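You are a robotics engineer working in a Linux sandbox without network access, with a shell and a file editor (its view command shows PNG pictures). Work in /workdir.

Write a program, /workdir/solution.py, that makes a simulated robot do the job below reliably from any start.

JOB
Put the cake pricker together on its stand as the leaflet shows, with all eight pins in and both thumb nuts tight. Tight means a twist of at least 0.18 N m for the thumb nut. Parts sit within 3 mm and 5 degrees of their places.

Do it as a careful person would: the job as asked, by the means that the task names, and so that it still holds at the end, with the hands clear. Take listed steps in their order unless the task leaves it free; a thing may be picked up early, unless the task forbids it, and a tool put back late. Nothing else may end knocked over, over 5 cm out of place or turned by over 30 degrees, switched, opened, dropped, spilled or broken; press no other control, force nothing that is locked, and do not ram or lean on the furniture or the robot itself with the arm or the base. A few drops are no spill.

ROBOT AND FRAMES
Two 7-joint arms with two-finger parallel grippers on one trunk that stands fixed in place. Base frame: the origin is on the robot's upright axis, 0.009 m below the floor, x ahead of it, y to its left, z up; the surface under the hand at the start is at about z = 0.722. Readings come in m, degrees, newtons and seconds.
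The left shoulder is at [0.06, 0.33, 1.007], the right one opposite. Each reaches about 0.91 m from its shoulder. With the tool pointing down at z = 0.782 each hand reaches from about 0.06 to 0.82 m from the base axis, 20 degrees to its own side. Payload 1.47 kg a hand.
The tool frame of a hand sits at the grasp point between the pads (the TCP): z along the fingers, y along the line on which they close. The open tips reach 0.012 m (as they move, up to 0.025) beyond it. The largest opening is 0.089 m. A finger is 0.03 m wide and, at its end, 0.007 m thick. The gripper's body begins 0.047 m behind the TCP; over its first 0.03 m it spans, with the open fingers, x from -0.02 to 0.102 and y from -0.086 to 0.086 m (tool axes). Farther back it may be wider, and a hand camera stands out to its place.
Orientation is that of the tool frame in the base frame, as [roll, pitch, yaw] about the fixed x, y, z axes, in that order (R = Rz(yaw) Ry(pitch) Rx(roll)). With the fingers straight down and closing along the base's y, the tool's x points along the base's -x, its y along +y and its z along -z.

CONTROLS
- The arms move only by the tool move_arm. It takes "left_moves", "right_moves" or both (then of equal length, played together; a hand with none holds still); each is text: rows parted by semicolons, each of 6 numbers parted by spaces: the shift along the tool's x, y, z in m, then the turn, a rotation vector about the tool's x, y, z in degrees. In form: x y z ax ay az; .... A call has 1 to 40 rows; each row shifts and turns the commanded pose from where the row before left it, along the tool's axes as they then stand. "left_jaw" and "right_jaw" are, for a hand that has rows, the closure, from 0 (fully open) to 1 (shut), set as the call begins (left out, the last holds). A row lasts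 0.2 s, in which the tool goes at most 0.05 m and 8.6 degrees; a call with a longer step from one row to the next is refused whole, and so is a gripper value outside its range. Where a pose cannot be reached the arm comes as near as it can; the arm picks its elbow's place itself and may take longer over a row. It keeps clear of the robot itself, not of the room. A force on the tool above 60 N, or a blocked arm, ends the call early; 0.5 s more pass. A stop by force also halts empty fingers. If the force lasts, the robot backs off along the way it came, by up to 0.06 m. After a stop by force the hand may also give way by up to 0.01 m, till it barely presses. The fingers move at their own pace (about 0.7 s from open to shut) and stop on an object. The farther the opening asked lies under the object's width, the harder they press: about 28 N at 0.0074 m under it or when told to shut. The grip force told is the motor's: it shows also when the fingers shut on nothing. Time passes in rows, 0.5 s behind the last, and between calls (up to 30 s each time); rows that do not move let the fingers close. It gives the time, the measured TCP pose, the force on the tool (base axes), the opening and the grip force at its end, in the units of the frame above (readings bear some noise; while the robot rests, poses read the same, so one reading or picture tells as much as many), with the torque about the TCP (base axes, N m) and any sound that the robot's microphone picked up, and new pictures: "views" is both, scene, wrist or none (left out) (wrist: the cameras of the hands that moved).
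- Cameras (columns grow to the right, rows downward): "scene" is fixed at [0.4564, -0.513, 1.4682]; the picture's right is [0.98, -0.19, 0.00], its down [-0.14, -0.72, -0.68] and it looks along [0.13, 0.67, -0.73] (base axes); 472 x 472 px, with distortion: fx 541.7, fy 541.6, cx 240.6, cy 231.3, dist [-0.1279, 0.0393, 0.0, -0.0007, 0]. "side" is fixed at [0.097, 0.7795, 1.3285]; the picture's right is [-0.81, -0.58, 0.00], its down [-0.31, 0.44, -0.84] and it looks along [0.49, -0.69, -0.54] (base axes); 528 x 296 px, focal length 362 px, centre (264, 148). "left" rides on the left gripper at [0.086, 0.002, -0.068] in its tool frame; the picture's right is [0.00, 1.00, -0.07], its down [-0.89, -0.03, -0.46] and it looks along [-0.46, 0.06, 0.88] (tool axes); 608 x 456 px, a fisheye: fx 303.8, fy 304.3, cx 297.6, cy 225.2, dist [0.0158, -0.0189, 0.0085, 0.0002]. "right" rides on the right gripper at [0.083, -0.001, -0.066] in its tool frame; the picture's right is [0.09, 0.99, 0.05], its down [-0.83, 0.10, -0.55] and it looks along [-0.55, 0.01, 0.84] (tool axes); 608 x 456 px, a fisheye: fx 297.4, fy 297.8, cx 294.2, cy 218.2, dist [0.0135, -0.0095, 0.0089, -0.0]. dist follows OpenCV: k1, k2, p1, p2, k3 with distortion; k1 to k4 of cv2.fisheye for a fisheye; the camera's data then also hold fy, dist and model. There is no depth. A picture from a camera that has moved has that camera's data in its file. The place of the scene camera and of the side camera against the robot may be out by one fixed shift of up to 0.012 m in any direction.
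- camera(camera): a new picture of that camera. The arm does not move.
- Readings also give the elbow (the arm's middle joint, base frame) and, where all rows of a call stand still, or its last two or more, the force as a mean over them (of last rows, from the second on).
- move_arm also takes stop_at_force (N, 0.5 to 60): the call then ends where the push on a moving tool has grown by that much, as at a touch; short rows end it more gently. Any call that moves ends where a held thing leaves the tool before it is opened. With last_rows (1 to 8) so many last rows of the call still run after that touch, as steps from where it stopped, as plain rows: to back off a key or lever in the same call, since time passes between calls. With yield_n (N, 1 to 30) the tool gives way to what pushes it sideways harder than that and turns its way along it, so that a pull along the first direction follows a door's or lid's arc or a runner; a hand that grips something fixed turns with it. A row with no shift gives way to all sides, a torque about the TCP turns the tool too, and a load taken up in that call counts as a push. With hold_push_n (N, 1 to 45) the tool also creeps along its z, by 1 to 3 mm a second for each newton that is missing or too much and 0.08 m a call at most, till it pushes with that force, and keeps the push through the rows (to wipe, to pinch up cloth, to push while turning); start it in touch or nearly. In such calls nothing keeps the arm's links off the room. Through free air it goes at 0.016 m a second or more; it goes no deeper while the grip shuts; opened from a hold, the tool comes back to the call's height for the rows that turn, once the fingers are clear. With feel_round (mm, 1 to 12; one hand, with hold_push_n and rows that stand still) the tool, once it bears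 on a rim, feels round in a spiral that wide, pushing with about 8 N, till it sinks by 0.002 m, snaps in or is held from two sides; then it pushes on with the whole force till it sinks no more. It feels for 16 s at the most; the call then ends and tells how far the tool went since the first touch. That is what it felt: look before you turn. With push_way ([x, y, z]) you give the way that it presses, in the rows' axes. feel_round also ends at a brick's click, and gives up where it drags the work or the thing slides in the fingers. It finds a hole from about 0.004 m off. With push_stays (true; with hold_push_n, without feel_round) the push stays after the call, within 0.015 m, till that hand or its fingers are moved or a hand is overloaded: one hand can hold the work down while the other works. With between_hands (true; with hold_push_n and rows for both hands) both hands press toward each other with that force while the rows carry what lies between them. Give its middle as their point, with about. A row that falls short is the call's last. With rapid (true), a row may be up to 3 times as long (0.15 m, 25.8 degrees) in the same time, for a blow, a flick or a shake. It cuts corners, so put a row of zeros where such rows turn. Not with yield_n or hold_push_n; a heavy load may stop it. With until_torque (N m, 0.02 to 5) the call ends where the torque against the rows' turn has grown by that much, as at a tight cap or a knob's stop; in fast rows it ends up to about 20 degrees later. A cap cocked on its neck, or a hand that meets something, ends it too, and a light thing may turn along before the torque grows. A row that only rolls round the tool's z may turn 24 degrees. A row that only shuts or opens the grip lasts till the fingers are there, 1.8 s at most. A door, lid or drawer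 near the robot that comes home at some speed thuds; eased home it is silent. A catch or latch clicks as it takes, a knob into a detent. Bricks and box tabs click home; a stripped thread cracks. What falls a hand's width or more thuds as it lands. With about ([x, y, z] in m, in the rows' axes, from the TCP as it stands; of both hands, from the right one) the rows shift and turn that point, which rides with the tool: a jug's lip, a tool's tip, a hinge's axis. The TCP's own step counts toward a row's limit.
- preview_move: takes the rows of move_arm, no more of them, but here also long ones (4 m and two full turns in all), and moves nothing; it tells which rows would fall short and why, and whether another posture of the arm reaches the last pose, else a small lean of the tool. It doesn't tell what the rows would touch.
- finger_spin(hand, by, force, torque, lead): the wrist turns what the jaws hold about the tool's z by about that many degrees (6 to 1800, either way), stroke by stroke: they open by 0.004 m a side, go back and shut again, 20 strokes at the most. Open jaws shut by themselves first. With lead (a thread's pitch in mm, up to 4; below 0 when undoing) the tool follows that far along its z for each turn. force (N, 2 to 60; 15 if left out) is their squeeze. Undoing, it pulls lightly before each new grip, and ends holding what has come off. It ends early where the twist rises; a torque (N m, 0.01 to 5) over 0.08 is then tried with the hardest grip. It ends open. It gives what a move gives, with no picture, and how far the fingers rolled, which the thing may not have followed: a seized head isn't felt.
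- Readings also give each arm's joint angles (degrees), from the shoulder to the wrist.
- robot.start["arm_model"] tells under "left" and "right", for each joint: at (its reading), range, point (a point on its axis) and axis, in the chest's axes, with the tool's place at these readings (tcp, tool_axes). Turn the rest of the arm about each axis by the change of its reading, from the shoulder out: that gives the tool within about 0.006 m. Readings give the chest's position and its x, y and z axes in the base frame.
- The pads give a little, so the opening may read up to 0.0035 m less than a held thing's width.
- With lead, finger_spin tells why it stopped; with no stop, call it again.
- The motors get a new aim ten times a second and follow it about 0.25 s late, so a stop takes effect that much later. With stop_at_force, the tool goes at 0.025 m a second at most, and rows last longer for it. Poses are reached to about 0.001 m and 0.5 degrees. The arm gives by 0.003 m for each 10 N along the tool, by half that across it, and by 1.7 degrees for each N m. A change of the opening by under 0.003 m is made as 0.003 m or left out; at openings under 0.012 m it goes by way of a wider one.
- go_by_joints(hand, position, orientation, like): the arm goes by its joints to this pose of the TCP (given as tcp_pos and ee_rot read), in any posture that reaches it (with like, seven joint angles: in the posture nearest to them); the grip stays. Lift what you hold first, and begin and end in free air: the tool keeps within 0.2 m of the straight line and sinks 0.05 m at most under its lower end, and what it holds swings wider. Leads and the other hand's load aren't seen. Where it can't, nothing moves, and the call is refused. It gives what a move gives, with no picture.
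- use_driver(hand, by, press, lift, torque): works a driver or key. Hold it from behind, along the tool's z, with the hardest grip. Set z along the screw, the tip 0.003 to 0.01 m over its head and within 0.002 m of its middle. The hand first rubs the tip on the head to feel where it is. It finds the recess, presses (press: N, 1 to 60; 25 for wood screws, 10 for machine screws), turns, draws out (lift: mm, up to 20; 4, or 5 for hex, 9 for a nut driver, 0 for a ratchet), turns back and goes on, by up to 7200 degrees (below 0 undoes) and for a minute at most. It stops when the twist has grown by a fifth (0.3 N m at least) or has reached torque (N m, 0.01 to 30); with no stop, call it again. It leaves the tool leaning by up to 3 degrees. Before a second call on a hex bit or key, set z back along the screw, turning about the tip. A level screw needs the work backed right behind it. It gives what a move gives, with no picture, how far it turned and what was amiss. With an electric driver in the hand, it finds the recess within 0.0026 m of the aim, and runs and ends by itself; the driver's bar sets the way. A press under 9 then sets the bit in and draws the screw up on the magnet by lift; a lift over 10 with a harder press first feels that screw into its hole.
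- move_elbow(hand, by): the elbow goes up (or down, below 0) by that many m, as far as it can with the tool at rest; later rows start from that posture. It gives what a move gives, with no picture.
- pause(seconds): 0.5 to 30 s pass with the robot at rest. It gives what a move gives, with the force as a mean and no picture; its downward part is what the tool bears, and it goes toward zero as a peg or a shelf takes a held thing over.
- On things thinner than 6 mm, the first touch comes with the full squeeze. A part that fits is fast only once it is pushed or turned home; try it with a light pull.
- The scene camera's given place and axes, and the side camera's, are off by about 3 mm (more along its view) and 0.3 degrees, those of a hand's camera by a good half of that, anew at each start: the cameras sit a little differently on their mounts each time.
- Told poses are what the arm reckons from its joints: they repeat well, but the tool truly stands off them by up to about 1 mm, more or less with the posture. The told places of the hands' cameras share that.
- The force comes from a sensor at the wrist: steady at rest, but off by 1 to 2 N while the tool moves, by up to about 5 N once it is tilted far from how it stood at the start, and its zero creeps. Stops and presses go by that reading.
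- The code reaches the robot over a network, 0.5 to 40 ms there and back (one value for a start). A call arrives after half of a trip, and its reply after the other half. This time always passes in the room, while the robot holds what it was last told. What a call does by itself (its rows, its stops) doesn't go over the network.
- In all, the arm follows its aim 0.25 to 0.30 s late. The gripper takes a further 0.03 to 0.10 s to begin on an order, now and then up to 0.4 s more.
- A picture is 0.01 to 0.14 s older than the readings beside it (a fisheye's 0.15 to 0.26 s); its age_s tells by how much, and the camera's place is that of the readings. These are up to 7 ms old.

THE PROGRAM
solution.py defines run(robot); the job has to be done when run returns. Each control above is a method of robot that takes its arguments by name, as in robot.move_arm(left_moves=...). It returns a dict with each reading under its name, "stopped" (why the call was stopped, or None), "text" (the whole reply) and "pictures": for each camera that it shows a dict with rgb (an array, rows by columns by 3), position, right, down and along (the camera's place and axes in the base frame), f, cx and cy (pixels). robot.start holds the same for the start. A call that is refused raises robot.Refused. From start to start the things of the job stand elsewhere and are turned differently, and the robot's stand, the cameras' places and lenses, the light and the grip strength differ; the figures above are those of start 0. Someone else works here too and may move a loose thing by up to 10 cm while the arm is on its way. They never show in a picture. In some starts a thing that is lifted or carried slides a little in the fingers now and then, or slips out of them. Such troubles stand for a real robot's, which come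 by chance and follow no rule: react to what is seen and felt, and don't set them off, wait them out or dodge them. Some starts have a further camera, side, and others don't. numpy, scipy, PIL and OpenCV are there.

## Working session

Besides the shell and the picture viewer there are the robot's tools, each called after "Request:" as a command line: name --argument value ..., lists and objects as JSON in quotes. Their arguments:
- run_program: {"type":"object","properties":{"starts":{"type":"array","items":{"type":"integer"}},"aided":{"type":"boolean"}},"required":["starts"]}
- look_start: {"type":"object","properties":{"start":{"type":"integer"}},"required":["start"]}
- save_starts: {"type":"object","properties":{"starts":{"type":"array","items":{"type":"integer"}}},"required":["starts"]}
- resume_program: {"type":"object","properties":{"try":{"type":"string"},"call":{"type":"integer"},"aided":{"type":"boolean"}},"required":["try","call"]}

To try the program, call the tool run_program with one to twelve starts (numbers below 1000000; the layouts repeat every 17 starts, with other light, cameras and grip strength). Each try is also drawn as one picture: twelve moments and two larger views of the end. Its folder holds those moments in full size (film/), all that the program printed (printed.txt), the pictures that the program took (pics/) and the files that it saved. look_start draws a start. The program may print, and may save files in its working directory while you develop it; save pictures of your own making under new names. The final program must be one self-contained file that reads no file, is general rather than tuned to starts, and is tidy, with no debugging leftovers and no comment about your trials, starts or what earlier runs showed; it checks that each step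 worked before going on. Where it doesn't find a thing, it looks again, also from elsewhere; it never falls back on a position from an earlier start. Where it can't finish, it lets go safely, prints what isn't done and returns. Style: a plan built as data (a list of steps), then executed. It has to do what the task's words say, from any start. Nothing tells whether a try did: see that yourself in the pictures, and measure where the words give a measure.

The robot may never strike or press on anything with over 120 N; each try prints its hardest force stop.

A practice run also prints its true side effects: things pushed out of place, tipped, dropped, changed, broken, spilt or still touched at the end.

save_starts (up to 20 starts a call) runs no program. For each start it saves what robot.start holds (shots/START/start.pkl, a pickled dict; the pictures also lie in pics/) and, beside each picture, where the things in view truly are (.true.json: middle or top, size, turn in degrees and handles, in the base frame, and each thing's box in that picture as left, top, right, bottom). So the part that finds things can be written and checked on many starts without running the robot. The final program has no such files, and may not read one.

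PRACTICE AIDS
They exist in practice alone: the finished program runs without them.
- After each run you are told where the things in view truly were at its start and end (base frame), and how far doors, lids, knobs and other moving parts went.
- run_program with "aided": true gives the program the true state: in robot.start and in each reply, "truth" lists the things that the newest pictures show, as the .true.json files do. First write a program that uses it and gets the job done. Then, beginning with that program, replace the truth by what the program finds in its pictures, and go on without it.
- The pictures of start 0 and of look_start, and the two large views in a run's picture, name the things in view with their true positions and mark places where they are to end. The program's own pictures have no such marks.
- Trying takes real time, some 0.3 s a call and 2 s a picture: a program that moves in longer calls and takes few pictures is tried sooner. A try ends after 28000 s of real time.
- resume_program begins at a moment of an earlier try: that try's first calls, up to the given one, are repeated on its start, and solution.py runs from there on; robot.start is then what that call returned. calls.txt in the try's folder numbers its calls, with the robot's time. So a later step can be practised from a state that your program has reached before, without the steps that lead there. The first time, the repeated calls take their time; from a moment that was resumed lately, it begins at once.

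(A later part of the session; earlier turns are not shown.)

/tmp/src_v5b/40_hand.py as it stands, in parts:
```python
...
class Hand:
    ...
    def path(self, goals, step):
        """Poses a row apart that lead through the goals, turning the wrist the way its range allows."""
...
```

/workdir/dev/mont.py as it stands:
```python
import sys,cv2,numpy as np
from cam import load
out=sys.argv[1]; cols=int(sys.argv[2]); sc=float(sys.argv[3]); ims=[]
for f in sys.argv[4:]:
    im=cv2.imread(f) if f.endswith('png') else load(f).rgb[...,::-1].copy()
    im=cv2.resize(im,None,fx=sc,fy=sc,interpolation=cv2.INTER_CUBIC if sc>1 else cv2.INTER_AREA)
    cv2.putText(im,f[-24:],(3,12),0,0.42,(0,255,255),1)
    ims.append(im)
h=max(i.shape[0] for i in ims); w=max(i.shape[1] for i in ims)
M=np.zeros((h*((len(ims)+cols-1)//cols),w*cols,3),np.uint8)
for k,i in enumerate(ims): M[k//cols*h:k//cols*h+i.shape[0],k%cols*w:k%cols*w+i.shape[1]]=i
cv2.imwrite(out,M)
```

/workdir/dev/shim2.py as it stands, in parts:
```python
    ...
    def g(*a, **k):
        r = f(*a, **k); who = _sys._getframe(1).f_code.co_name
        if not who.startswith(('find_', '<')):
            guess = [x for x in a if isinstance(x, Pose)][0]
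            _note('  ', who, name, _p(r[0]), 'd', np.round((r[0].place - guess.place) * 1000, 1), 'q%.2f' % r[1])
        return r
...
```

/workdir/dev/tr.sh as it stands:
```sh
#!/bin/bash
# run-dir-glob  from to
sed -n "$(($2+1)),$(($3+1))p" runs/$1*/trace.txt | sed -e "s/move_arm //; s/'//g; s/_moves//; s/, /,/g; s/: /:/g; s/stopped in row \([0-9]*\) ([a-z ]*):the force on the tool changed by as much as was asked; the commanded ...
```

```bash
cd /workdir; cat dev/n.sh dev/t2.sh; dev/t2.sh 045_start9 140 215 170
```

```text
#!/bin/bash
# notes between two calls, compact
awk -v a=$2 -v b=$3 '$1>=a && $1<=b' /workdir/runs/$1/notes.txt | grep -v " parts \|track_stand" | sed -E 's/ +/ /g; s/\[ /[/g; s/ y0.00 t0.0//' | awk '!($2=="pick_up" && s[$1]++)' | uniq | cut -c1-${4:-130}
#!/bin/bash
# compact trace: no joints
dev/tr.sh $1 $2 $3 600 | sed -E 's/ \[-?[0-9]+,-?[0-9]+,-?[0-9]+,-?[0-9]+,-?[0-9]+,-?[0-9]+,-?[0-9]+\]//; s/ \["TOUCH[0-9]*"\]//' | cut -c1-${4:-200}
140 {right:8,right_jaw:0.0,V} 371.0 [0.6298,0.0374,0.98] [-180.0,-12.0,32.7] [0.5,0.0,-0.3] [-0.01,0.05,0.02] 0.0884 0.0  
141 {right:16,right_jaw:0.764,V} 374.9 [0.6613,-0.2484,0.9188] [-180.0,-3.9,7.9] [0.1,-0.3,-0.2] [0.04,0.01,0.02] 0.0211 0.1  
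142 {right:3,right_jaw:0.764,V} 376.1 [0.6643,-0.2476,0.9163] [-180.0,-3.9,7.8] [0.3,-0.5,0.1] [0.08,0.06,0.03] 0.0211 0.0  
143 {right:3} 377.3 [0.6791,-0.2457,0.893] [-180.0,-4.0,7.8] [0.2,-0.2,0.2] [0.02,0.05,0.02] 0.0211 0.1  
144 {right:8,saf:3} 379.4 [0.6793,-0.2457,0.8773] [-180.0,-3.9,7.8] [0.5,-0.2,0.2] [0.01,0.08,0.02] 0.0211 0.0  
145 {right:3,right_jaw:1.0} 381.2 [0.6793,-0.2457,0.8773] [-180.0,-3.9,7.8] [0.5,-0.4,0.3] [0.05,0.07,0.02] 0.0112 27.7  
146 {right:8} 383.4 [0.679,-0.2457,0.9404] [-180.0,-3.9,7.8] [0.1,-0.3,-0.3] [0.04,0.01,0.02] 0.0112 28.1  
147 {right:15,V} 387.0 [0.5796,0.1222,1.001] [-179.9,-3.8,40.8] [0.5,0.0,-0.3] [0.0,0.08,0.02] 0.0112 27.5  
148 {right:7,V} 389.0 [0.6451,0.0466,0.9785] [180.0,-3.9,32.8] [0.4,0.1,-0.2] [-0.03,0.07,0.02] 0.0112 28.0  
149 {right:4} 390.4 [0.6492,0.0379,0.9501] [180.0,-3.8,31.8] [0.3,-0.2,0.1] [0.03,0.05,0.03] 0.0112 28.2  
150 {right:20,saf:2.5} 395.0 [0.6491,0.0379,0.9347] [180.0,-3.8,31.8] [0.0,0.1,-0.1] [-0.02,0.01,0.01] 0.0112 28.1  
151 {right:7,saf:3} 396.9 [0.6487,0.0379,0.9176] [180.0,-3.8,31.8] [0.7,-0.2,0.0] [0.01,0.1,0.02] 0.0112 27.8  
152 {right:3,right_jaw:0.784} 398.3 [0.6487,0.0379,0.9176] [180.0,-3.8,31.8] [0.5,0.0,-0.1] [-0.01,0.07,0.01] 0.0196 0.0  
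153 {right:6} 400.1 [0.6453,0.0362,0.9723] [180.0,-3.8,31.8] [0.5,-0.2,0.1] [0.04,0.08,0.02] 0.0196 0.1  
154 {right:3,right_jaw:0.0,V} 401.8 [0.6449,0.0469,0.9796] [-180.0,-3.9,32.5] [0.6,-0.2,0.1] [0.03,0.09,0.02] 0.0884 0.0  
155 {right:21} 406.7 [0.3995,-0.5598,1.0715] [179.9,0.1,-34.2] [0.3,-0.2,0.1] [0.03,0.05,0.02] 0.0884 0.1  
156 move_elbow {hand:right,by:0.3} 407.6 [0.3996,-0.5595,1.0714] [179.9,0.1,-34.2] [0.2,-0.3,0.2] [0.04,0.03,0.02] 0.0884 0.1  [right hand out of reach,approached as far 
157 {left:18,left_jaw:0.0,V} 411.8 [0.6491,0.0877,0.9783] [179.8,0.1,-22.3] [-0.3,-0.5,0.2] [0.07,-0.06,0.0] 0.0884 0.1  
158 {left:15,left_jaw:0.349,V} 415.9 [0.7161,0.3379,0.9135] [179.7,-0.8,-12.2] [-0.2,-0.7,0.3] [0.1,-0.04,0.0] 0.0576 0.1  
159 {left:3} 417.1 [0.7179,0.3358,0.89] [179.8,0.1,-12.2] [-0.6,-0.2,0.2] [0.03,-0.12,-0.01] 0.0576 0.1  
160 {left:14,saf:3} 420.5 [0.7177,0.3364,0.8552] [179.8,0.1,-12.2] [-0.3,-0.5,0.4] [0.07,-0.07,0.0] 0.0576 0.1  
161 {left:3,left_jaw:1.0} 421.8 [0.7177,0.3365,0.8554] [179.8,0.1,-12.2] [-0.2,-0.5,0.6] [0.02,0.0,-0.01] 0.0381 28.1  
162 {left:8} 424.0 [0.7183,0.336,0.9193] [179.8,0.1,-12.2] [-0.4,-0.5,-0.4] [0.08,-0.07,-0.01] 0.0381 27.8  
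163 {left:6,V} 425.8 [0.7185,0.336,1.0022] [179.8,0.1,-12.2] [-0.3,-0.4,-0.4] [0.05,-0.06,-0.01] 0.0381 28.3  
164 {left:11,V} 428.6 [0.6225,0.1003,0.9688] [179.7,0.2,-25.2] [-0.2,-0.2,-0.4] [0.03,-0.04,0.0] 0.0381 28.0  
165 {left:8} 430.8 [0.6847,0.0713,0.9395] [179.7,0.1,-25.2] [-0.1,-0.2,-0.9] [0.03,-0.04,0.0] 0.0381 27.9  
166 {left:21,saf:6} 435.4 [0.6851,0.0702,0.9184] [179.8,0.1,-25.2] [-0.3,-0.5,0.8] [0.08,-0.06,-0.02] 0.0381 27.7 TOUCH20
167 {left:3,left_jaw:0.482} 436.8 [0.6851,0.0702,0.9184] [179.8,0.1,-25.2] [-0.2,-0.5,0.3] [0.08,-0.05,0.0] 0.0464 0.0  
168 {left:6} 438.5 [0.6859,0.0705,0.9734] [179.8,0.1,-25.2] [-0.6,-0.2,-0.2] [0.03,-0.1,-0.01] 0.0464 0.1  
169 {left:8,V} 440.7 [0.6482,0.0856,0.9922] [179.8,-0.1,-22.6] [-0.7,-0.5,-0.2] [0.07,-0.11,0.0] 0.0464 0.1  
170 {left:18} 444.9 [0.3997,0.5596,1.0678] [179.8,0.1,34.2] [-0.4,-0.4,0.2] [0.05,-0.09,-0.01] 0.0464 0.0  
171 move_elbow {hand:left,by:0.3} 445.8 [0.3997,0.5595,1.0677] [179.8,0.1,34.2] [-0.2,-0.7,0.2] [0.1,-0.05,0.0] 0.0464 0.0  [left hand out of reach,approached as far as t
172 {right:10,right_jaw:0.0,V} 448.4 [0.5699,-0.3194,1.0606] [180.0,-27.9,0.5] [0.3,0.4,0.3] [-0.06,0.06,-0.01] 0.0884 0.1  
173 {right:9,right_jaw:0.0,V} 450.7 [0.6405,-0.0798,1.0599] [179.9,-32.0,11.5] [0.6,0.6,0.2] [-0.08,0.09,-0.02] 0.0884 0.0  
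174 {right:16} 454.5 [0.3995,-0.5598,1.0718] [-180.0,-0.1,-34.1] [0.1,-0.4,0.0] [0.06,0.04,0.01] 0.0884 0.1  
175 {right:3} 455.7 [0.3997,-0.5599,1.0685] [179.9,0.4,-34.1] [0.4,0.0,0.0] [0.0,0.06,0.02] 0.0884 0.0  
176 move_elbow {hand:right,by:0.3} 456.6 [0.3997,-0.5599,1.0686] [179.9,0.4,-34.1] [0.4,-0.3,-0.1] [0.04,0.06,0.02] 0.0884 0.1  [right hand out of reach,approached as far
177 {left:9,left_jaw:0.0,V} 458.9 [0.5799,0.4796,1.0583] [-179.9,-28.1,8.0] [-0.1,-0.9,0.1] [0.11,-0.03,0.07] 0.0889 0.1  
178 {left:9,left_jaw:0.0,V} 461.3 [0.6203,0.2195,1.0584] [179.8,-32.0,-5.4] [0.0,-0.8,-0.3] [0.1,-0.03,0.07] 0.0889 0.1  
179 {left:13} 467.3 [0.3995,0.5596,1.0681] [179.9,-0.1,34.2] [-0.4,-0.7,0.3] [0.1,-0.08,0.0] 0.0889 0.1  
180 move_elbow {hand:left,by:0.3} 468.2 [0.3998,0.5593,1.0681] [179.9,-0.1,34.1] [-0.3,-0.6,0.3] [0.09,-0.06,0.0] 0.0889 0.1  [left hand out of reach,approached as far as
181 {left:16,left_jaw:0.0,V} 471.9 [0.7006,0.1199,1.0581] [179.8,-38.0,-8.6] [0.1,-0.9,0.0] [0.1,0.0,0.08] 0.0889 0.0  
182 {left:10,left_jaw:0.0,V} 474.5 [0.7098,0.42,1.0583] [180.0,-35.9,3.8] [0.2,-1.6,0.1] [0.19,0.02,0.14] 0.0889 0.1  
183 {left:11} 477.3 [0.3999,0.5592,1.0684] [-180.0,0.1,34.1] [-0.1,-0.6,0.4] [0.09,-0.03,0.0] 0.0889 0.1  
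184 move_elbow {hand:left,by:0.3} 478.2 [0.4,0.5592,1.0685] [-179.9,0.1,34.1] [-0.1,-0.8,0.4] [0.11,-0.03,0.0] 0.0889 0.1  [left hand out of reach,approached as far as th
185 {right:13,right_jaw:0.0,V} 481.4 [0.7207,-0.3198,1.0571] [179.8,-37.6,0.4] [0.3,0.3,0.4] [-0.04,0.08,-0.01] 0.0884 0.0  
186 {right:3,right_jaw:0.0,V} 482.5 [0.7201,-0.32,1.0587] [-179.8,-38.2,0.1] [0.5,0.6,0.5] [-0.06,0.11,-0.04] 0.0884 0.1  
187 {right:8,right_jaw:0.0,V} 484.7 [0.7197,-0.1,1.0602] [-179.7,-40.0,9.5] [0.6,0.6,0.6] [-0.08,0.12,-0.04] 0.0884 0.1  
188 {right:17} 494.7 [0.4,-0.5604,1.0682] [-180.0,-0.1,-33.8] [0.5,-0.3,0.1] [0.03,0.09,0.02] 0.0884 0.1  
189 move_elbow {hand:right,by:0.3} 496.0 [0.4001,-0.5604,1.0679] [-179.9,-0.1,-33.8] [0.4,-0.2,0.0] [0.02,0.07,0.02] 0.0884 0.2  [right hand out of reach,approached as fa
190 {right:16,right_jaw:0.0,V} 499.7 [0.4595,-0.0199,1.0601] [-179.8,-12.0,18.8] [0.2,0.2,0.0] [-0.03,0.04,0.02] 0.0884 0.1  
191 {right:10,right_jaw:0.0,V} 502.3 [0.4495,-0.3004,1.0591] [-179.7,-12.1,2.4] [0.6,0.0,-0.1] [0.01,0.1,0.01] 0.0884 0.1  
192 {right:9} 504.7 [0.4003,-0.5603,1.0686] [-179.8,-0.1,-34.0] [0.6,-0.2,-0.2] [0.02,0.11,0.02] 0.0884 0.0  
193 move_elbow {hand:right,by:0.3} 505.6 [0.4003,-0.56,1.0687] [-179.8,-0.1,-34.0] [0.2,-0.2,-0.1] [0.03,0.05,0.02] 0.0884 0.0  [right hand out of reach,approached as far
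194 {left:7,left_jaw:0.0,V} 507.6 [0.45,0.4193,1.0587] [179.9,-11.7,6.6] [-0.6,-1.0,0.3] [0.14,-0.08,0.03] 0.0889 0.1  
195 {left:10,left_jaw:0.0,V} 510.1 [0.4597,0.1395,1.0591] [-180.0,-11.8,-12.4] [-0.4,-0.5,-0.1] [0.06,-0.07,0.02] 0.0889 0.1  
196 {left:10,V} 521.2 [0.6476,0.0851,0.9922] [179.9,-0.1,-22.4] [-0.6,-0.6,0.1] [0.08,-0.1,0.0] 0.0889 0.1  
197 {left:18} 525.5 [0.3993,0.5588,1.0674] [179.9,0.2,34.0] [-0.6,-1.0,-0.5] [0.14,-0.1,-0.01] 0.0889 0.0  
198 move_elbow {hand:left,by:0.3} 526.7 [0.3997,0.5596,1.0678] [179.9,0.2,34.0] [-0.3,-0.7,0.0] [0.09,-0.06,0.0] 0.0889 0.0  [left hand out of reach,approached as far as 
199 {right:17,right_jaw:0.0,V} 530.7 [0.342,-0.053,0.9814] [-179.9,-6.7,34.3] [0.5,-0.3,0.1] [0.03,0.1,0.02] 0.0884 0.0  
200 {right:6,V} 532.5 [0.421,-0.1687,0.9821] [-179.9,-6.7,34.3] [0.6,0.0,0.0] [-0.01,0.12,0.01] 0.0884 0.0  
201 {right:3,V} 533.7 [0.4209,-0.1685,0.9821] [-179.9,-6.7,34.3] [0.5,-0.1,0.0] [0.0,0.1,0.02] 0.0884 0.1  
202 {right:6,V} 535.5 [0.3416,-0.0529,0.982] [-179.9,-6.7,34.3] [0.4,-0.4,-0.2] [0.05,0.08,0.02] 0.0884 0.1  
203 {right:17} 540.5 [0.4003,-0.5611,1.0685] [-180.0,0.1,-34.1] [0.6,-0.2,-0.2] [0.02,0.11,0.01] 0.0884 0.1  
204 move_elbow {hand:right,by:0.3} 541.3 [0.4003,-0.5609,1.0685] [179.9,0.1,-34.1] [0.5,-0.2,-0.2] [0.02,0.1,0.0] 0.0884 0.0  [right hand out of reach,approached as far a
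205 {left:22,left_jaw:0.551,V} 546.3 [0.4083,-0.0809,0.9304] [-179.9,-3.8,-49.6] [-0.5,-0.6,0.0] [0.08,-0.09,0.01] 0.04 0.0  
206 {left:4,V} 547.7 [0.412,-0.085,0.8506] [-179.9,-3.8,-49.6] [-0.8,-0.8,0.0] [0.1,-0.12,0.01] 0.04 0.2  
207 {left:3} 549.0 [0.4119,-0.0878,0.8451] [-179.9,-3.8,-49.6] [-0.8,-0.8,0.1] [0.1,-0.13,0.02] 0.04 0.1  
208 {left:13,saf:3} 552.1 [0.4132,-0.0893,0.8157] [-179.9,-3.8,-49.6] [-0.8,-1.1,0.1] [0.15,-0.12,0.02] 0.04 0.1  
209 {left:8,saf:3} 553.6 [0.4135,-0.0893,0.8105] [180.0,-3.8,-49.6] [-1.1,-0.4,0.3] [0.09,-0.17,0.01] 0.04 0.1 TOUCH5
210 {left:3} 554.8 [0.4125,-0.0885,0.8142] [180.0,-4.2,-49.6] [-0.5,-0.9,-0.2] [0.11,-0.09,0.01] 0.04 0.1  
211 {left:3,left_jaw:1.0} 556.4 [0.4125,-0.0884,0.8141] [180.0,-4.2,-49.6] [-0.4,-0.7,0.0] [0.09,-0.07,0.01] 0.024 27.7  
212 {left:8} 558.5 [0.4116,-0.0881,0.8777] [180.0,-4.2,-49.6] [-0.7,-0.7,-0.2] [0.1,-0.12,0.01] 0.024 28.1  
213 {left:17,V} 562.5 [0.6406,0.0893,0.996] [179.9,-4.1,-22.4] [-0.9,-1.2,-0.1] [0.16,-0.15,0.02] 0.024 27.8  
214 {left:10} 565.2 [0.7107,0.1327,0.9254] [179.7,-4.2,-7.0] [-0.6,-1.1,0.1] [0.15,-0.09,0.02] 0.024 27.9  
215 {left:3} 566.3 [0.7107,0.1327,0.9255] [179.7,-4.2,-7.0] [-0.6,-1.2,-0.1] [0.17,-0.11,0.01] 0.024 28.0  
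```

```bash
cd /workdir; dev/n.sh 045_start9 135 215 170 | head -70
```

```text
140 STEP 9 put pin 4 into the front row
140 grasp c2 [680. -245.1 855.5] right h8 l4
142 draw_pin [680.6 -245.3 855.5] d [0.7 -0.2 0. ] q1.00
147 point lean 4.0 -> 3.8 side 0.3 q1.42
154 STEP 10 see that all eight pins are in
157 STEP 11 put the cover on the pins
158 fetch_flat cover [717.1 336.4 814.2] y77.76 t0.1 d [1.3 -1.4 1.5] q0.89
158 fetch_flat cover [717.1 336.4 814.2] y77.73 t0.0 d [0. -0. 0.] q0.90
163 check_load cover [718.3 336.1 960.5] y77.66 t0.2 d [0.4 0.1 -0.7] q1.00
164 check_load cover [622. 100.4 926.7] y64.62 t0.1 d [-0.2 -0. -0.5] q1.00
169 sits cover [684.5 69. 877.3] y63.92 t3.2 d [0.7 -1.7 1.4] q0.97
169 FAILED put the cover on the pins
178 stock False table 0.7892 [683.8 70.7 851.2] y64.54 t0.0 0 [] 1
187 stock False table 0.7892 [683.8 70.7 851.2] y64.54 t0.0 0 [] 1
195 stock True table 0.7892 [683.8 70.7 851.2] y64.54 t0.0 0 [] 2
196 sits cover [684.7 69.7 877.2] y64.07 t2.4 d [0.8 -1. 1.3] q0.96
196 STEP 12 screw on thumb nut 1
202 shows_collar [414.6 -87.4 801.6] y-2.66 t0.0 d [-0. 0.4 0. ] q1.00
202 shows_collar [414.5 -87.8 801.6] y-2.66 t0.0 d [-0. 0. 0.] q1.00
202 shows_collar [414.5 -87.9 801.6] y-2.66 t0.0 d [-0. -0.1 0. ] q1.00
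202 shows_collar [414.6 -88. 801.6] y-2.66 t0.0 d [0. -0.2 0. ] q1.00
202 lump [415. -88. 793.] t0 h0
202 grasp c2 [414.6 -87.8 801.6] y-2.66 t0.0 left h-50 l4
206 pick_up [413.8 -89.9 801.6] y-2.66 t0.0 d [-0.8 -2.1 -0. ] q0.94
209 pick_up [413.6 -89.9 801.4] y-2.66 t0.0 d [-0.1 0.1 0. ] q0.91
213 start_nut [641.6 88.7 983.3] y24.60 t0.1 d [-0.7 0.1 0. ] q1.00
```

```bash
cd /workdir; grep "track_stand" runs/045_start9/notes.txt | awk '$1>165' | sed -E 's/ +/ /g' | cut -c1-120; dev/t2.sh 045_start9 216 232 150; dev/t2.sh 045_start9 262 307 150 | grep -v elbow
```

```text
178 track_stand plate [683.8 70.7 859.8] y64.54 t0.0 d [0. 0. 0.] q0.00
187 track_stand plate [683.8 70.7 859.8] y64.54 t0.0 d [0. 0. 0.] q0.00
195 track_stand plate [683.8 70.7 859.8] y64.54 t0.0 d [0. 0. 0.] q0.00
196 track_stand cover [684.8 70.6 876.7] y64.32 t0.0 d [ 1. -0.2 0.8] q0.96
213 track_stand cover [683.7 70.8 876.6] y64.70 t0.0 d [-1.1 0.3 -0.1] q0.98
224 track_stand cover [684.9 70.8 877.1] y64.28 t0.0 d [ 1.2 -0. 0.5] q0.84
247 track_stand cover [679.1 73.4 876.4] y59.76 t0.0 d [-5.9 2.5 -0.7] q0.94
266 track_stand cover [678.7 71.2 877.1] y59.37 t0.0 d [-0.4 -2.2 0.7] q0.84
274 track_stand cover [683.6 71.6 877. ] y56.61 t0.0 d [ 4.9 0.4 -0.1] q0.86
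291 track_stand cover [681.1 71.2 877. ] y53.91 t0.0 d [-2.5 -0.4 0. ] q0.14
216 pause {seconds:1.0} 567.9 [0.4003,-0.5604,1.0681] [179.9,0.1,-34.1] [0.5,-0.4,0.3] [0.04,0.08,0.0] 0.0884 0.2  
217 {left:22,saf:4} 572.8 [0.7107,0.1333,0.9083] [179.8,-4.2,-7.0] [-0.4,-1.6,0.4] [0.24,-0.12,0.02] 0.024 28.2 TOUCH22
218 {left:8} 574.9 [0.7116,0.1337,0.9082] [179.8,-4.2,-27.2] [-0.9,-0.7,3.6] [0.14,-0.02,0.03] 0.024 28.0  
219 {left:6} 576.7 [0.7109,0.134,0.9129] [-180.0,-4.2,-27.1] [-1.3,-1.0,-1.6] [0.2,-0.22,0.0] 0.024 28.2  
220 pause {seconds:1.0} 578.2 [0.4003,-0.5604,1.0681] [179.9,0.1,-34.1] [0.5,-0.3,0.1] [0.02,0.09,0.0] 0.0884 0.1  
221 {left:12,saf:3} 580.8 [0.7114,0.134,0.908] [179.8,-4.2,-27.1] [-0.5,-1.3,0.3] [0.13,-0.12,0.02] 0.024 27.9 TOUCH10
222 {left:3,left_jaw:0.64} 582.1 [0.7114,0.1341,0.908] [179.8,-4.2,-27.1] [-0.6,-1.1,0.1] [0.15,-0.11,0.02] 0.0317 0.1  
223 {left:6} 583.9 [0.7073,0.1354,0.9631] [179.8,-4.2,-27.1] [-0.5,-0.8,0.0] [0.1,-0.09,0.01] 0.0317 0.0  
224 {left:8,left_jaw:0.551,V} 586.1 [0.6472,0.0853,0.9955] [-179.8,-0.1,-22.3] [-0.6,-0.8,0.4] [0.11,-0.09,0.01] 0.0396 0.0  
225 {left:10,left_jaw:0.551,V} 588.7 [0.714,0.1318,0.9427] [-180.0,0.1,-16.6] [-0.8,-0.9,-0.1] [0.12,-0.13,0.01] 0.0396 0.1  
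226 {left:3} 589.9 [0.7138,0.1315,0.926] [-180.0,0.1,-16.6] [-0.4,-0.5,-0.1] [0.06,-0.07,0.01] 0.0396 0.1  
227 {left:8,saf:3} 592.1 [0.7142,0.132,0.911] [-180.0,0.1,-16.6] [-0.5,-1.3,0.0] [0.18,-0.09,0.01] 0.0396 0.0  
228 finger_spin {hand:left,by:1080,force:15,torque:0.1,lead:0.8} 655.1 [0.7135,0.1324,0.9092] [179.8,0.3,172.3] [-0.6,-1.0,0.2] [0.15,-0.1,0.0] 0.0385
229 finger_spin {hand:left,by:1080,force:15,torque:0.1,lead:0.8} 712.3 [0.7135,0.1322,0.9063] [-179.4,0.4,-127.3] [-0.3,-1.0,0.3] [0.13,-0.06,0.01] 0.
230 {left:3,left_jaw:0.488} 713.6 [0.7135,0.1322,0.9063] [-179.4,0.4,-127.3] [-0.5,-1.0,0.1] [0.14,-0.08,0.01] 0.0455 0.0  
231 {left:6} 715.4 [0.7126,0.1325,0.9618] [-179.4,0.4,-127.3] [-0.6,-0.2,-0.2] [0.03,-0.1,0.0] 0.0455 0.1  
232 {left:25} 721.0 [0.399,0.56,1.0687] [179.9,-0.1,34.3] [0.0,-0.9,0.0] [0.13,-0.01,0.0] 0.0455 0.1  
262 {right:3,right_jaw:0.636} 782.3 [0.6413,0.0132,0.9079] [180.0,-4.2,20.3] [0.2,-0.4,0.1] [0.02,0.05,0.03] 0.0323 0.0  
263 {right:6} 784.1 [0.6375,0.0126,0.9632] [180.0,-4.2,20.3] [0.4,-0.2,0.3] [-0.01,0.08,0.02] 0.0323 0.0  
264 {right:20} 788.6 [0.4004,-0.5605,1.0693] [-180.0,0.0,-34.0] [0.3,-0.7,0.0] [0.08,0.07,0.01] 0.0323 0.1  
266 {left:18,left_jaw:0.551,V} 793.7 [0.6434,0.0884,0.9962] [-180.0,-0.2,-22.3] [-0.4,-0.6,0.2] [0.08,-0.08,0.0] 0.0396 0.0  
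267 {left:9,left_jaw:0.551,V} 796.1 [0.6448,0.0131,0.9438] [179.8,-0.3,-28.1] [-0.6,-0.6,0.2] [0.1,-0.11,0.0] 0.0396 0.1  
268 {left:3} 797.3 [0.6451,0.0125,0.9269] [179.8,-0.3,-28.1] [-0.1,-0.4,-0.1] [0.05,-0.03,0.0] 0.0396 0.0  
269 {left:8,saf:3} 799.5 [0.6452,0.013,0.9113] [179.8,-0.3,-28.1] [-0.3,-0.9,0.3] [0.13,-0.06,0.0] 0.0396 0.1  
270 finger_spin {hand:left,by:1080,force:15,torque:0.1,lead:0.8} 862.0 [0.6456,0.013,0.9087] [-179.6,-0.1,161.2] [-0.7,-0.1,0.1] [0.02,-0.11,0.01] 0.0
271 finger_spin {hand:left,by:1080,force:15,torque:0.1,lead:0.8} 919.1 [0.6449,0.0142,0.9081] [179.3,-0.7,-124.1] [-0.6,-0.5,0.3] [0.07,-0.1,0.01] 0.0
272 {left:3,left_jaw:0.488} 920.5 [0.6449,0.0142,0.9081] [179.3,-0.7,-124.1] [-0.7,-0.5,0.0] [0.07,-0.12,0.01] 0.0455 0.0  
273 {left:6} 922.3 [0.6458,0.0145,0.9636] [179.4,-0.7,-124.1] [-0.2,-0.4,0.3] [0.06,-0.04,0.0] 0.0455 0.1  
274 {left:19,left_jaw:0.551,V} 926.6 [0.6429,0.0865,0.9955] [179.7,-0.1,-23.1] [-0.5,-0.5,0.5] [0.07,-0.08,0.01] 0.0396 0.0  
275 {left:10,left_jaw:0.551,V} 929.3 [0.7214,0.1283,0.9418] [179.8,0.1,-17.2] [-0.4,-0.7,0.4] [0.11,-0.08,0.01] 0.0396 0.1  
276 {left:3} 930.5 [0.7206,0.1279,0.9201] [179.8,0.1,-17.2] [-0.2,-0.9,0.7] [0.13,-0.05,0.01] 0.0396 0.1  
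277 {left:8,saf:3} 932.7 [0.7212,0.1278,0.9053] [179.8,0.1,-17.2] [-0.6,-0.7,0.4] [0.1,-0.11,0.01] 0.0396 0.0  
278 {left:3,left_jaw:1.0} 934.0 [0.7214,0.1282,0.9054] [179.9,0.0,-17.2] [-0.2,0.6,1.0] [0.08,-0.02,-0.02] 0.026 28.4  
279 {left:4,hold_push_n:12,push_stays:True} 935.4 [0.7217,0.1278,0.9054] [179.9,-0.4,-17.2] [-2.6,1.3,12.2] [0.13,-0.01,-0.01] 0.026 27.6  
280 {left:2,hold_push_n:12,push_stays:True} 936.4 [0.7217,0.1277,0.9042] [-180.0,-0.5,-27.0] [-2.0,0.4,10.4] [0.16,-0.07,0.09] 0.026 27.9  
281 {left:2,hold_push_n:12,push_stays:True} 937.4 [0.7223,0.1271,0.9029] [-180.0,-0.5,-37.1] [-1.8,0.3,10.0] [0.0,-0.03,-0.03] 0.0253 28.0  
282 {left:2,hold_push_n:12,push_stays:True} 938.3 [0.7222,0.1267,0.9023] [-180.0,-0.7,-46.7] [-2.0,-0.2,11.2] [0.04,0.0,0.21] 0.0244 28.1  
283 {left:2,hold_push_n:12,push_stays:True} 939.3 [0.7221,0.1265,0.9019] [-179.8,-0.8,-56.8] [0.1,-1.1,11.0] [0.14,0.01,0.23] 0.0244 27.6  
284 {left:2,hold_push_n:12,push_stays:True} 940.2 [0.7227,0.1261,0.901] [-179.6,-0.6,-66.7] [-0.5,-1.3,10.5] [0.11,-0.12,0.23] 0.0244 27.5  
285 {left:2,hold_push_n:12,push_stays:True} 941.2 [0.7222,0.1265,0.8999] [-179.5,-0.2,-76.8] [0.2,-1.1,10.6] [0.03,0.04,0.21] 0.0249 28.0  
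286 {left:2,hold_push_n:12,push_stays:True} 942.2 [0.7218,0.126,0.8998] [-179.6,-0.3,-86.6] [-0.2,-2.2,11.1] [0.11,0.1,0.25] 0.0253 28.5  
287 {left:4,left_jaw:0.551} 943.6 [0.7211,0.1269,0.8985] [180.0,-0.1,-87.1] [0.1,-1.0,4.5] [0.1,-0.05,0.05] 0.0405 0.7  
288 {left:3,left_jaw:0.455} 945.3 [0.721,0.1269,0.8986] [179.9,-0.1,-87.1] [-0.7,-0.5,0.7] [0.08,-0.12,0.01] 0.0484 0.0  
289 {left:6} 947.1 [0.721,0.1285,0.9502] [179.9,-0.1,-87.1] [-0.4,-0.2,0.8] [0.02,-0.08,0.01] 0.0484 0.0  
290 {left:3} 948.3 [0.7214,0.1271,0.9532] [179.9,-0.1,-87.1] [-1.0,-0.7,0.6] [0.1,-0.16,0.01] 0.0484 0.0  
291 {left:16,left_jaw:0.551,V} 952.0 [0.6476,0.0864,0.9955] [-179.9,0.0,-22.6] [-0.5,0.0,0.3] [0.0,-0.08,0.02] 0.0405 0.0  
292 {left:9,left_jaw:0.551,V} 954.5 [0.6143,0.0414,0.9418] [-180.0,-0.1,-27.4] [-0.6,-0.2,0.8] [0.02,-0.1,0.01] 0.0405 0.0  
293 {left:3} 955.7 [0.6146,0.0421,0.9205] [-180.0,-0.1,-27.4] [-0.5,-0.3,0.1] [0.04,-0.08,0.01] 0.04 0.1  
294 {left:8,saf:3} 957.9 [0.6149,0.0418,0.9057] [-180.0,-0.1,-27.4] [-0.7,-0.7,0.8] [0.1,-0.12,0.01] 0.04 0.0  
295 {left:3,left_jaw:1.0} 959.5 [0.6149,0.0417,0.9059] [-180.0,-0.1,-27.4] [-0.9,-0.6,0.8] [0.12,-0.16,0.0] 0.026 27.5  
296 {left:4,hold_push_n:12,push_stays:True} 960.8 [0.6159,0.0409,0.9058] [-180.0,-0.5,-27.3] [-4.0,1.6,12.3] [0.12,0.03,0.05] 0.026 27.8  
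297 {left:2,hold_push_n:12,push_stays:True} 961.8 [0.616,0.0405,0.9047] [-179.7,-0.4,-37.2] [-1.4,-0.2,9.8] [0.1,-0.04,0.11] 0.026 28.0  
298 {left:2,hold_push_n:12,push_stays:True} 962.8 [0.6159,0.04,0.9033] [-179.8,-0.6,-47.2] [-1.3,-1.5,9.1] [0.08,-0.02,0.01] 0.0255 27.3  
299 {left:2,hold_push_n:12,push_stays:True} 963.7 [0.6159,0.0395,0.9023] [-179.7,-0.7,-56.9] [-1.6,-0.6,9.8] [-0.02,0.02,0.22] 0.0244 27.7  
300 {left:2,hold_push_n:12,push_stays:True} 964.7 [0.6161,0.0406,0.9018] [-179.4,-0.4,-66.8] [-2.4,1.2,11.9] [0.13,-0.06,0.28] 0.0244 28.0  
301 {left:2,hold_push_n:12,push_stays:True} 965.7 [0.6167,0.041,0.9008] [-179.5,-0.5,-77.0] [-1.5,0.9,11.3] [0.06,0.03,0.24] 0.0244 28.0  
302 {left:2,hold_push_n:12,push_stays:True} 966.6 [0.6163,0.0412,0.8996] [-179.6,0.1,-87.0] [-0.8,0.7,10.3] [0.18,0.1,0.23] 0.0249 27.8  
303 {left:4,left_jaw:0.551} 968.0 [0.6145,0.0416,0.8986] [-179.6,0.1,-87.4] [-0.1,-1.3,2.2] [-0.01,-0.11,-0.02] 0.0396 0.5  
304 {left:3,left_jaw:0.465} 969.4 [0.6145,0.0415,0.8978] [-180.0,0.3,-87.4] [-1.0,-0.1,1.7] [0.08,-0.12,0.02] 0.0475 0.1  
305 {left:6} 971.1 [0.6147,0.0413,0.9532] [-180.0,0.3,-87.4] [0.1,-0.5,0.7] [0.08,0.0,0.01] 0.0475 0.1  
306 {left:21} 975.9 [0.4014,0.5606,1.0691] [179.9,0.4,33.8] [-0.3,-1.0,0.6] [0.15,-0.06,0.01] 0.0475 0.0  
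```

```bash
cd /workdir; python3 - <<'EOF'
import glob,re,os
for d in sorted(glob.glob('runs/0*_start*')):
    n=d+'/notes.txt'; t=d+'/trace.txt'
    if not os.path.exists(n): continue
    L=open(n).read().splitlines()
    hs=[]
    for l in L:
        m=re.match(r'\s*(\d+)\s+track_stand\s+cover.* y(-?[\d.]+) ',l)
        if m: hs.append((int(m[1]),float(m[2])))
    st=[int(l.split()[0]) for l in L if 'tighten thumb' in l and 'STEP' in l]
    if len(st)<2: continue
    tw=re.findall(r'twist of ([\d.]+)',open(d+'/printed.txt').read())
    a=[h for c,h in hs if c>st[0]]
    print(d[5:], 'first',hs[0][1],'before t1/t2',a,tw)
EOF
head -c 600 runs/045_start9/trace.txt; cat dev/tr.sh
```

```text
016_start0 first 88.21 before t1/t2 [88.53, 88.45] ['0.29', '0.28']
016_start6 first 97.54 before t1/t2 [97.2, 96.54] ['0.25', '0.26']
021_start6 first 96.64 before t1/t2 [96.64, 96.97] []
022_start2 first 93.36 before t1/t2 [93.43, 93.46] ['0.32', '0.32']
0 start {} 0.0 [0.3317, -0.208, 1.1444] [180.0, 0.0, -180.0] [0.0, 0.0, 0.0] [0.0, 0.0, 0.0] 0.0889 0.1 [68, -38, -26, 116, -16, 99, -136]  
1 move_arm {'right_moves': 29} 6.4 [0.3995, -0.5605, 1.0688] [-179.8, 0.0, -34.1] [0.1, 0.2, 0.0] [-0.03, 0.03, 0.0] 0.0889 0.0 [3, -16, -32, 114, -8, 80, 7]  
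2 move_elbow {'hand': 'right', 'by': 0.3} 7.3 [0.3994, -0.5604, 1.0688] [-179.8, -0.1, -34.0] [0.1, 0.0, -0.1] [-0.01, 0.03, 0.0] 0.0889 0.0 [3, -16, -32, 114, -8, 80, 7]  ['right hand out of reach, approached as far as the arm can: row 1']
3 move_arm {'left_moves': 29} 13.7 [0.3993, 0.56, 1.0701] #!/bin/bash
# run-dir-glob  from to
sed -n "$(($2+1)),$(($3+1))p" runs/$1*/trace.txt | sed -e "s/move_arm //; s/'//g; s/_moves//; s/, /,/g; s/: /:/g; s/stopped in row \([0-9]*\) ([a-z ]*):the force on the tool changed by as much as was asked; the commanded pose now lies on the rows line,as far along as the tool got/TOUCH\1/g; s/,views:wrist/,V/; s/stop_at_force/saf/" | cut -c1-${4:-260}Traceback (most recent call last):
  File "<stdin>", line 14, in <module>
IndexError: list index out of range
```

```bash
cd /workdir; cat > /tmp/tw.py <<'EOF'
import glob,re,os,sys,numpy as np
for d in sorted(glob.glob('runs/%s*_start*'%(sys.argv[1] if len(sys.argv)>1 else '0'))):
    t=d+'/trace.txt'
    if not os.path.exists(t): continue
    groups=[];prev=-9;spins=[]
    for l in open(t):
        if 'hold_push_n' in l or 'finger_spin' in l:
            k=int(l.split()[0]); rest=l[l.index('}')+1:]
            v=[np.array(eval(x)) for x in re.findall(r'\[[-\d., e]+\]',rest)[:4]]
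            w=float(re.findall(r'\] ([\d.]+) [\d.]+ \[',rest)[0])
            if 'finger_spin' in l: spins.append(v[0]); continue
            if k!=prev+1: groups.append([])
            groups[-1].append((v[0],v[3][2],w)); prev=k
    if len(groups)==2 and len(groups[0])>2:
        b=lambda a,c: np.degrees(np.arctan2(*(a-c)[1::-1]))
        print(d[5:], 'spin %.0f tight %.0f'%(b(spins[0],spins[-1]) if spins else 0,b(groups[0][-1][0],groups[1][0][0])),' | '.join(' '.join('%2.0f'%(100*x[1]) for x in g[1:])+' dz%.1f'%(1000*(g[-1][0][2]-g[0][0][2])) for g in groups))
EOF
python3 /tmp/tw.py
```

```text
030_start24 spin 0 tight 89 -6 -2  9 17 38 dz-0.4 |  dz0.0
039_start25 spin 97 tight 96 13  8 22 28 36 dz-1.4 | 17 25 22 37 dz-0.2
042_start20 spin 83 tight 83 29 28 49 dz-0.4 | 26 39 43 dz-0.1
042_start22 spin 100 tight 99 18 13 16 33 41 dz-1.2 | 30 30 21  7 39 dz-1.9
045_start12 spin 103 tight 104 21 22 38 47 dz-0.3 | 30 36 37 dz-0.3
045_start13 spin 88 tight 88 -9 18 26 27 21 dz-3.6 |  0  5 24 25 23 27 dz-5.4
045_start27 spin 80 tight 79 22 41 30 dz-1.1 | 24 22 14  5 33 44 dz-3.8
045_start9 spin 60 tight 39  9 -3 21 23 23 21 25 dz-5.6 | 11  1 22 28 24 23 dz-6.2
```

```bash
cd /workdir; dev/n.sh 045_start27 245 320 130 | grep -v shows_collar| head -50
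```

```text
257 lump [528. 175. 713.] t0 h0
257 grasp c1 [527. 175.6 721.3] y-4.89 t0.0 left h-58 l0
259 pick_up [527.2 175.8 721.3] y-4.89 t0.0 d [0.2 0.2 0. ] q0.41
259 FAILED screw on thumb nut 2
269 lump [573. 239. 714.] t0 h0
269 lump [661. 154. 788.] None
269 stock True table 0.7108 [654.5 158. 768.1] y80.49 t0.0 0 [[572, 240, 718]] 1
271 look_at_stud [644. 92. 808.5] d [0. 0. 0.] q0.00
275 lump [573. 239. 712.] t0 h0
275 grasp c4 [571.6 239.2 721.2] y-3.19 t0.0 left h30 l4
277 pick_up [571.5 239.5 722.4] y-3.19 t0.0 d [-0.1 0.2 1.2] q0.99
280 pick_up [570.8 239. 721.4] y-3.19 t0.0 d [-0.6 -0.3 0. ] q0.98
284 start_nut [610.2 169.6 891.1] y-49.34 t0.1 d [-1.2 0.5 0. ] q0.72
```

```bash
cd /workdir; python3 dev/mont.py /tmp/m.png 2 0.8 45_27:258 45_27:259
```

```text
(no output)
```

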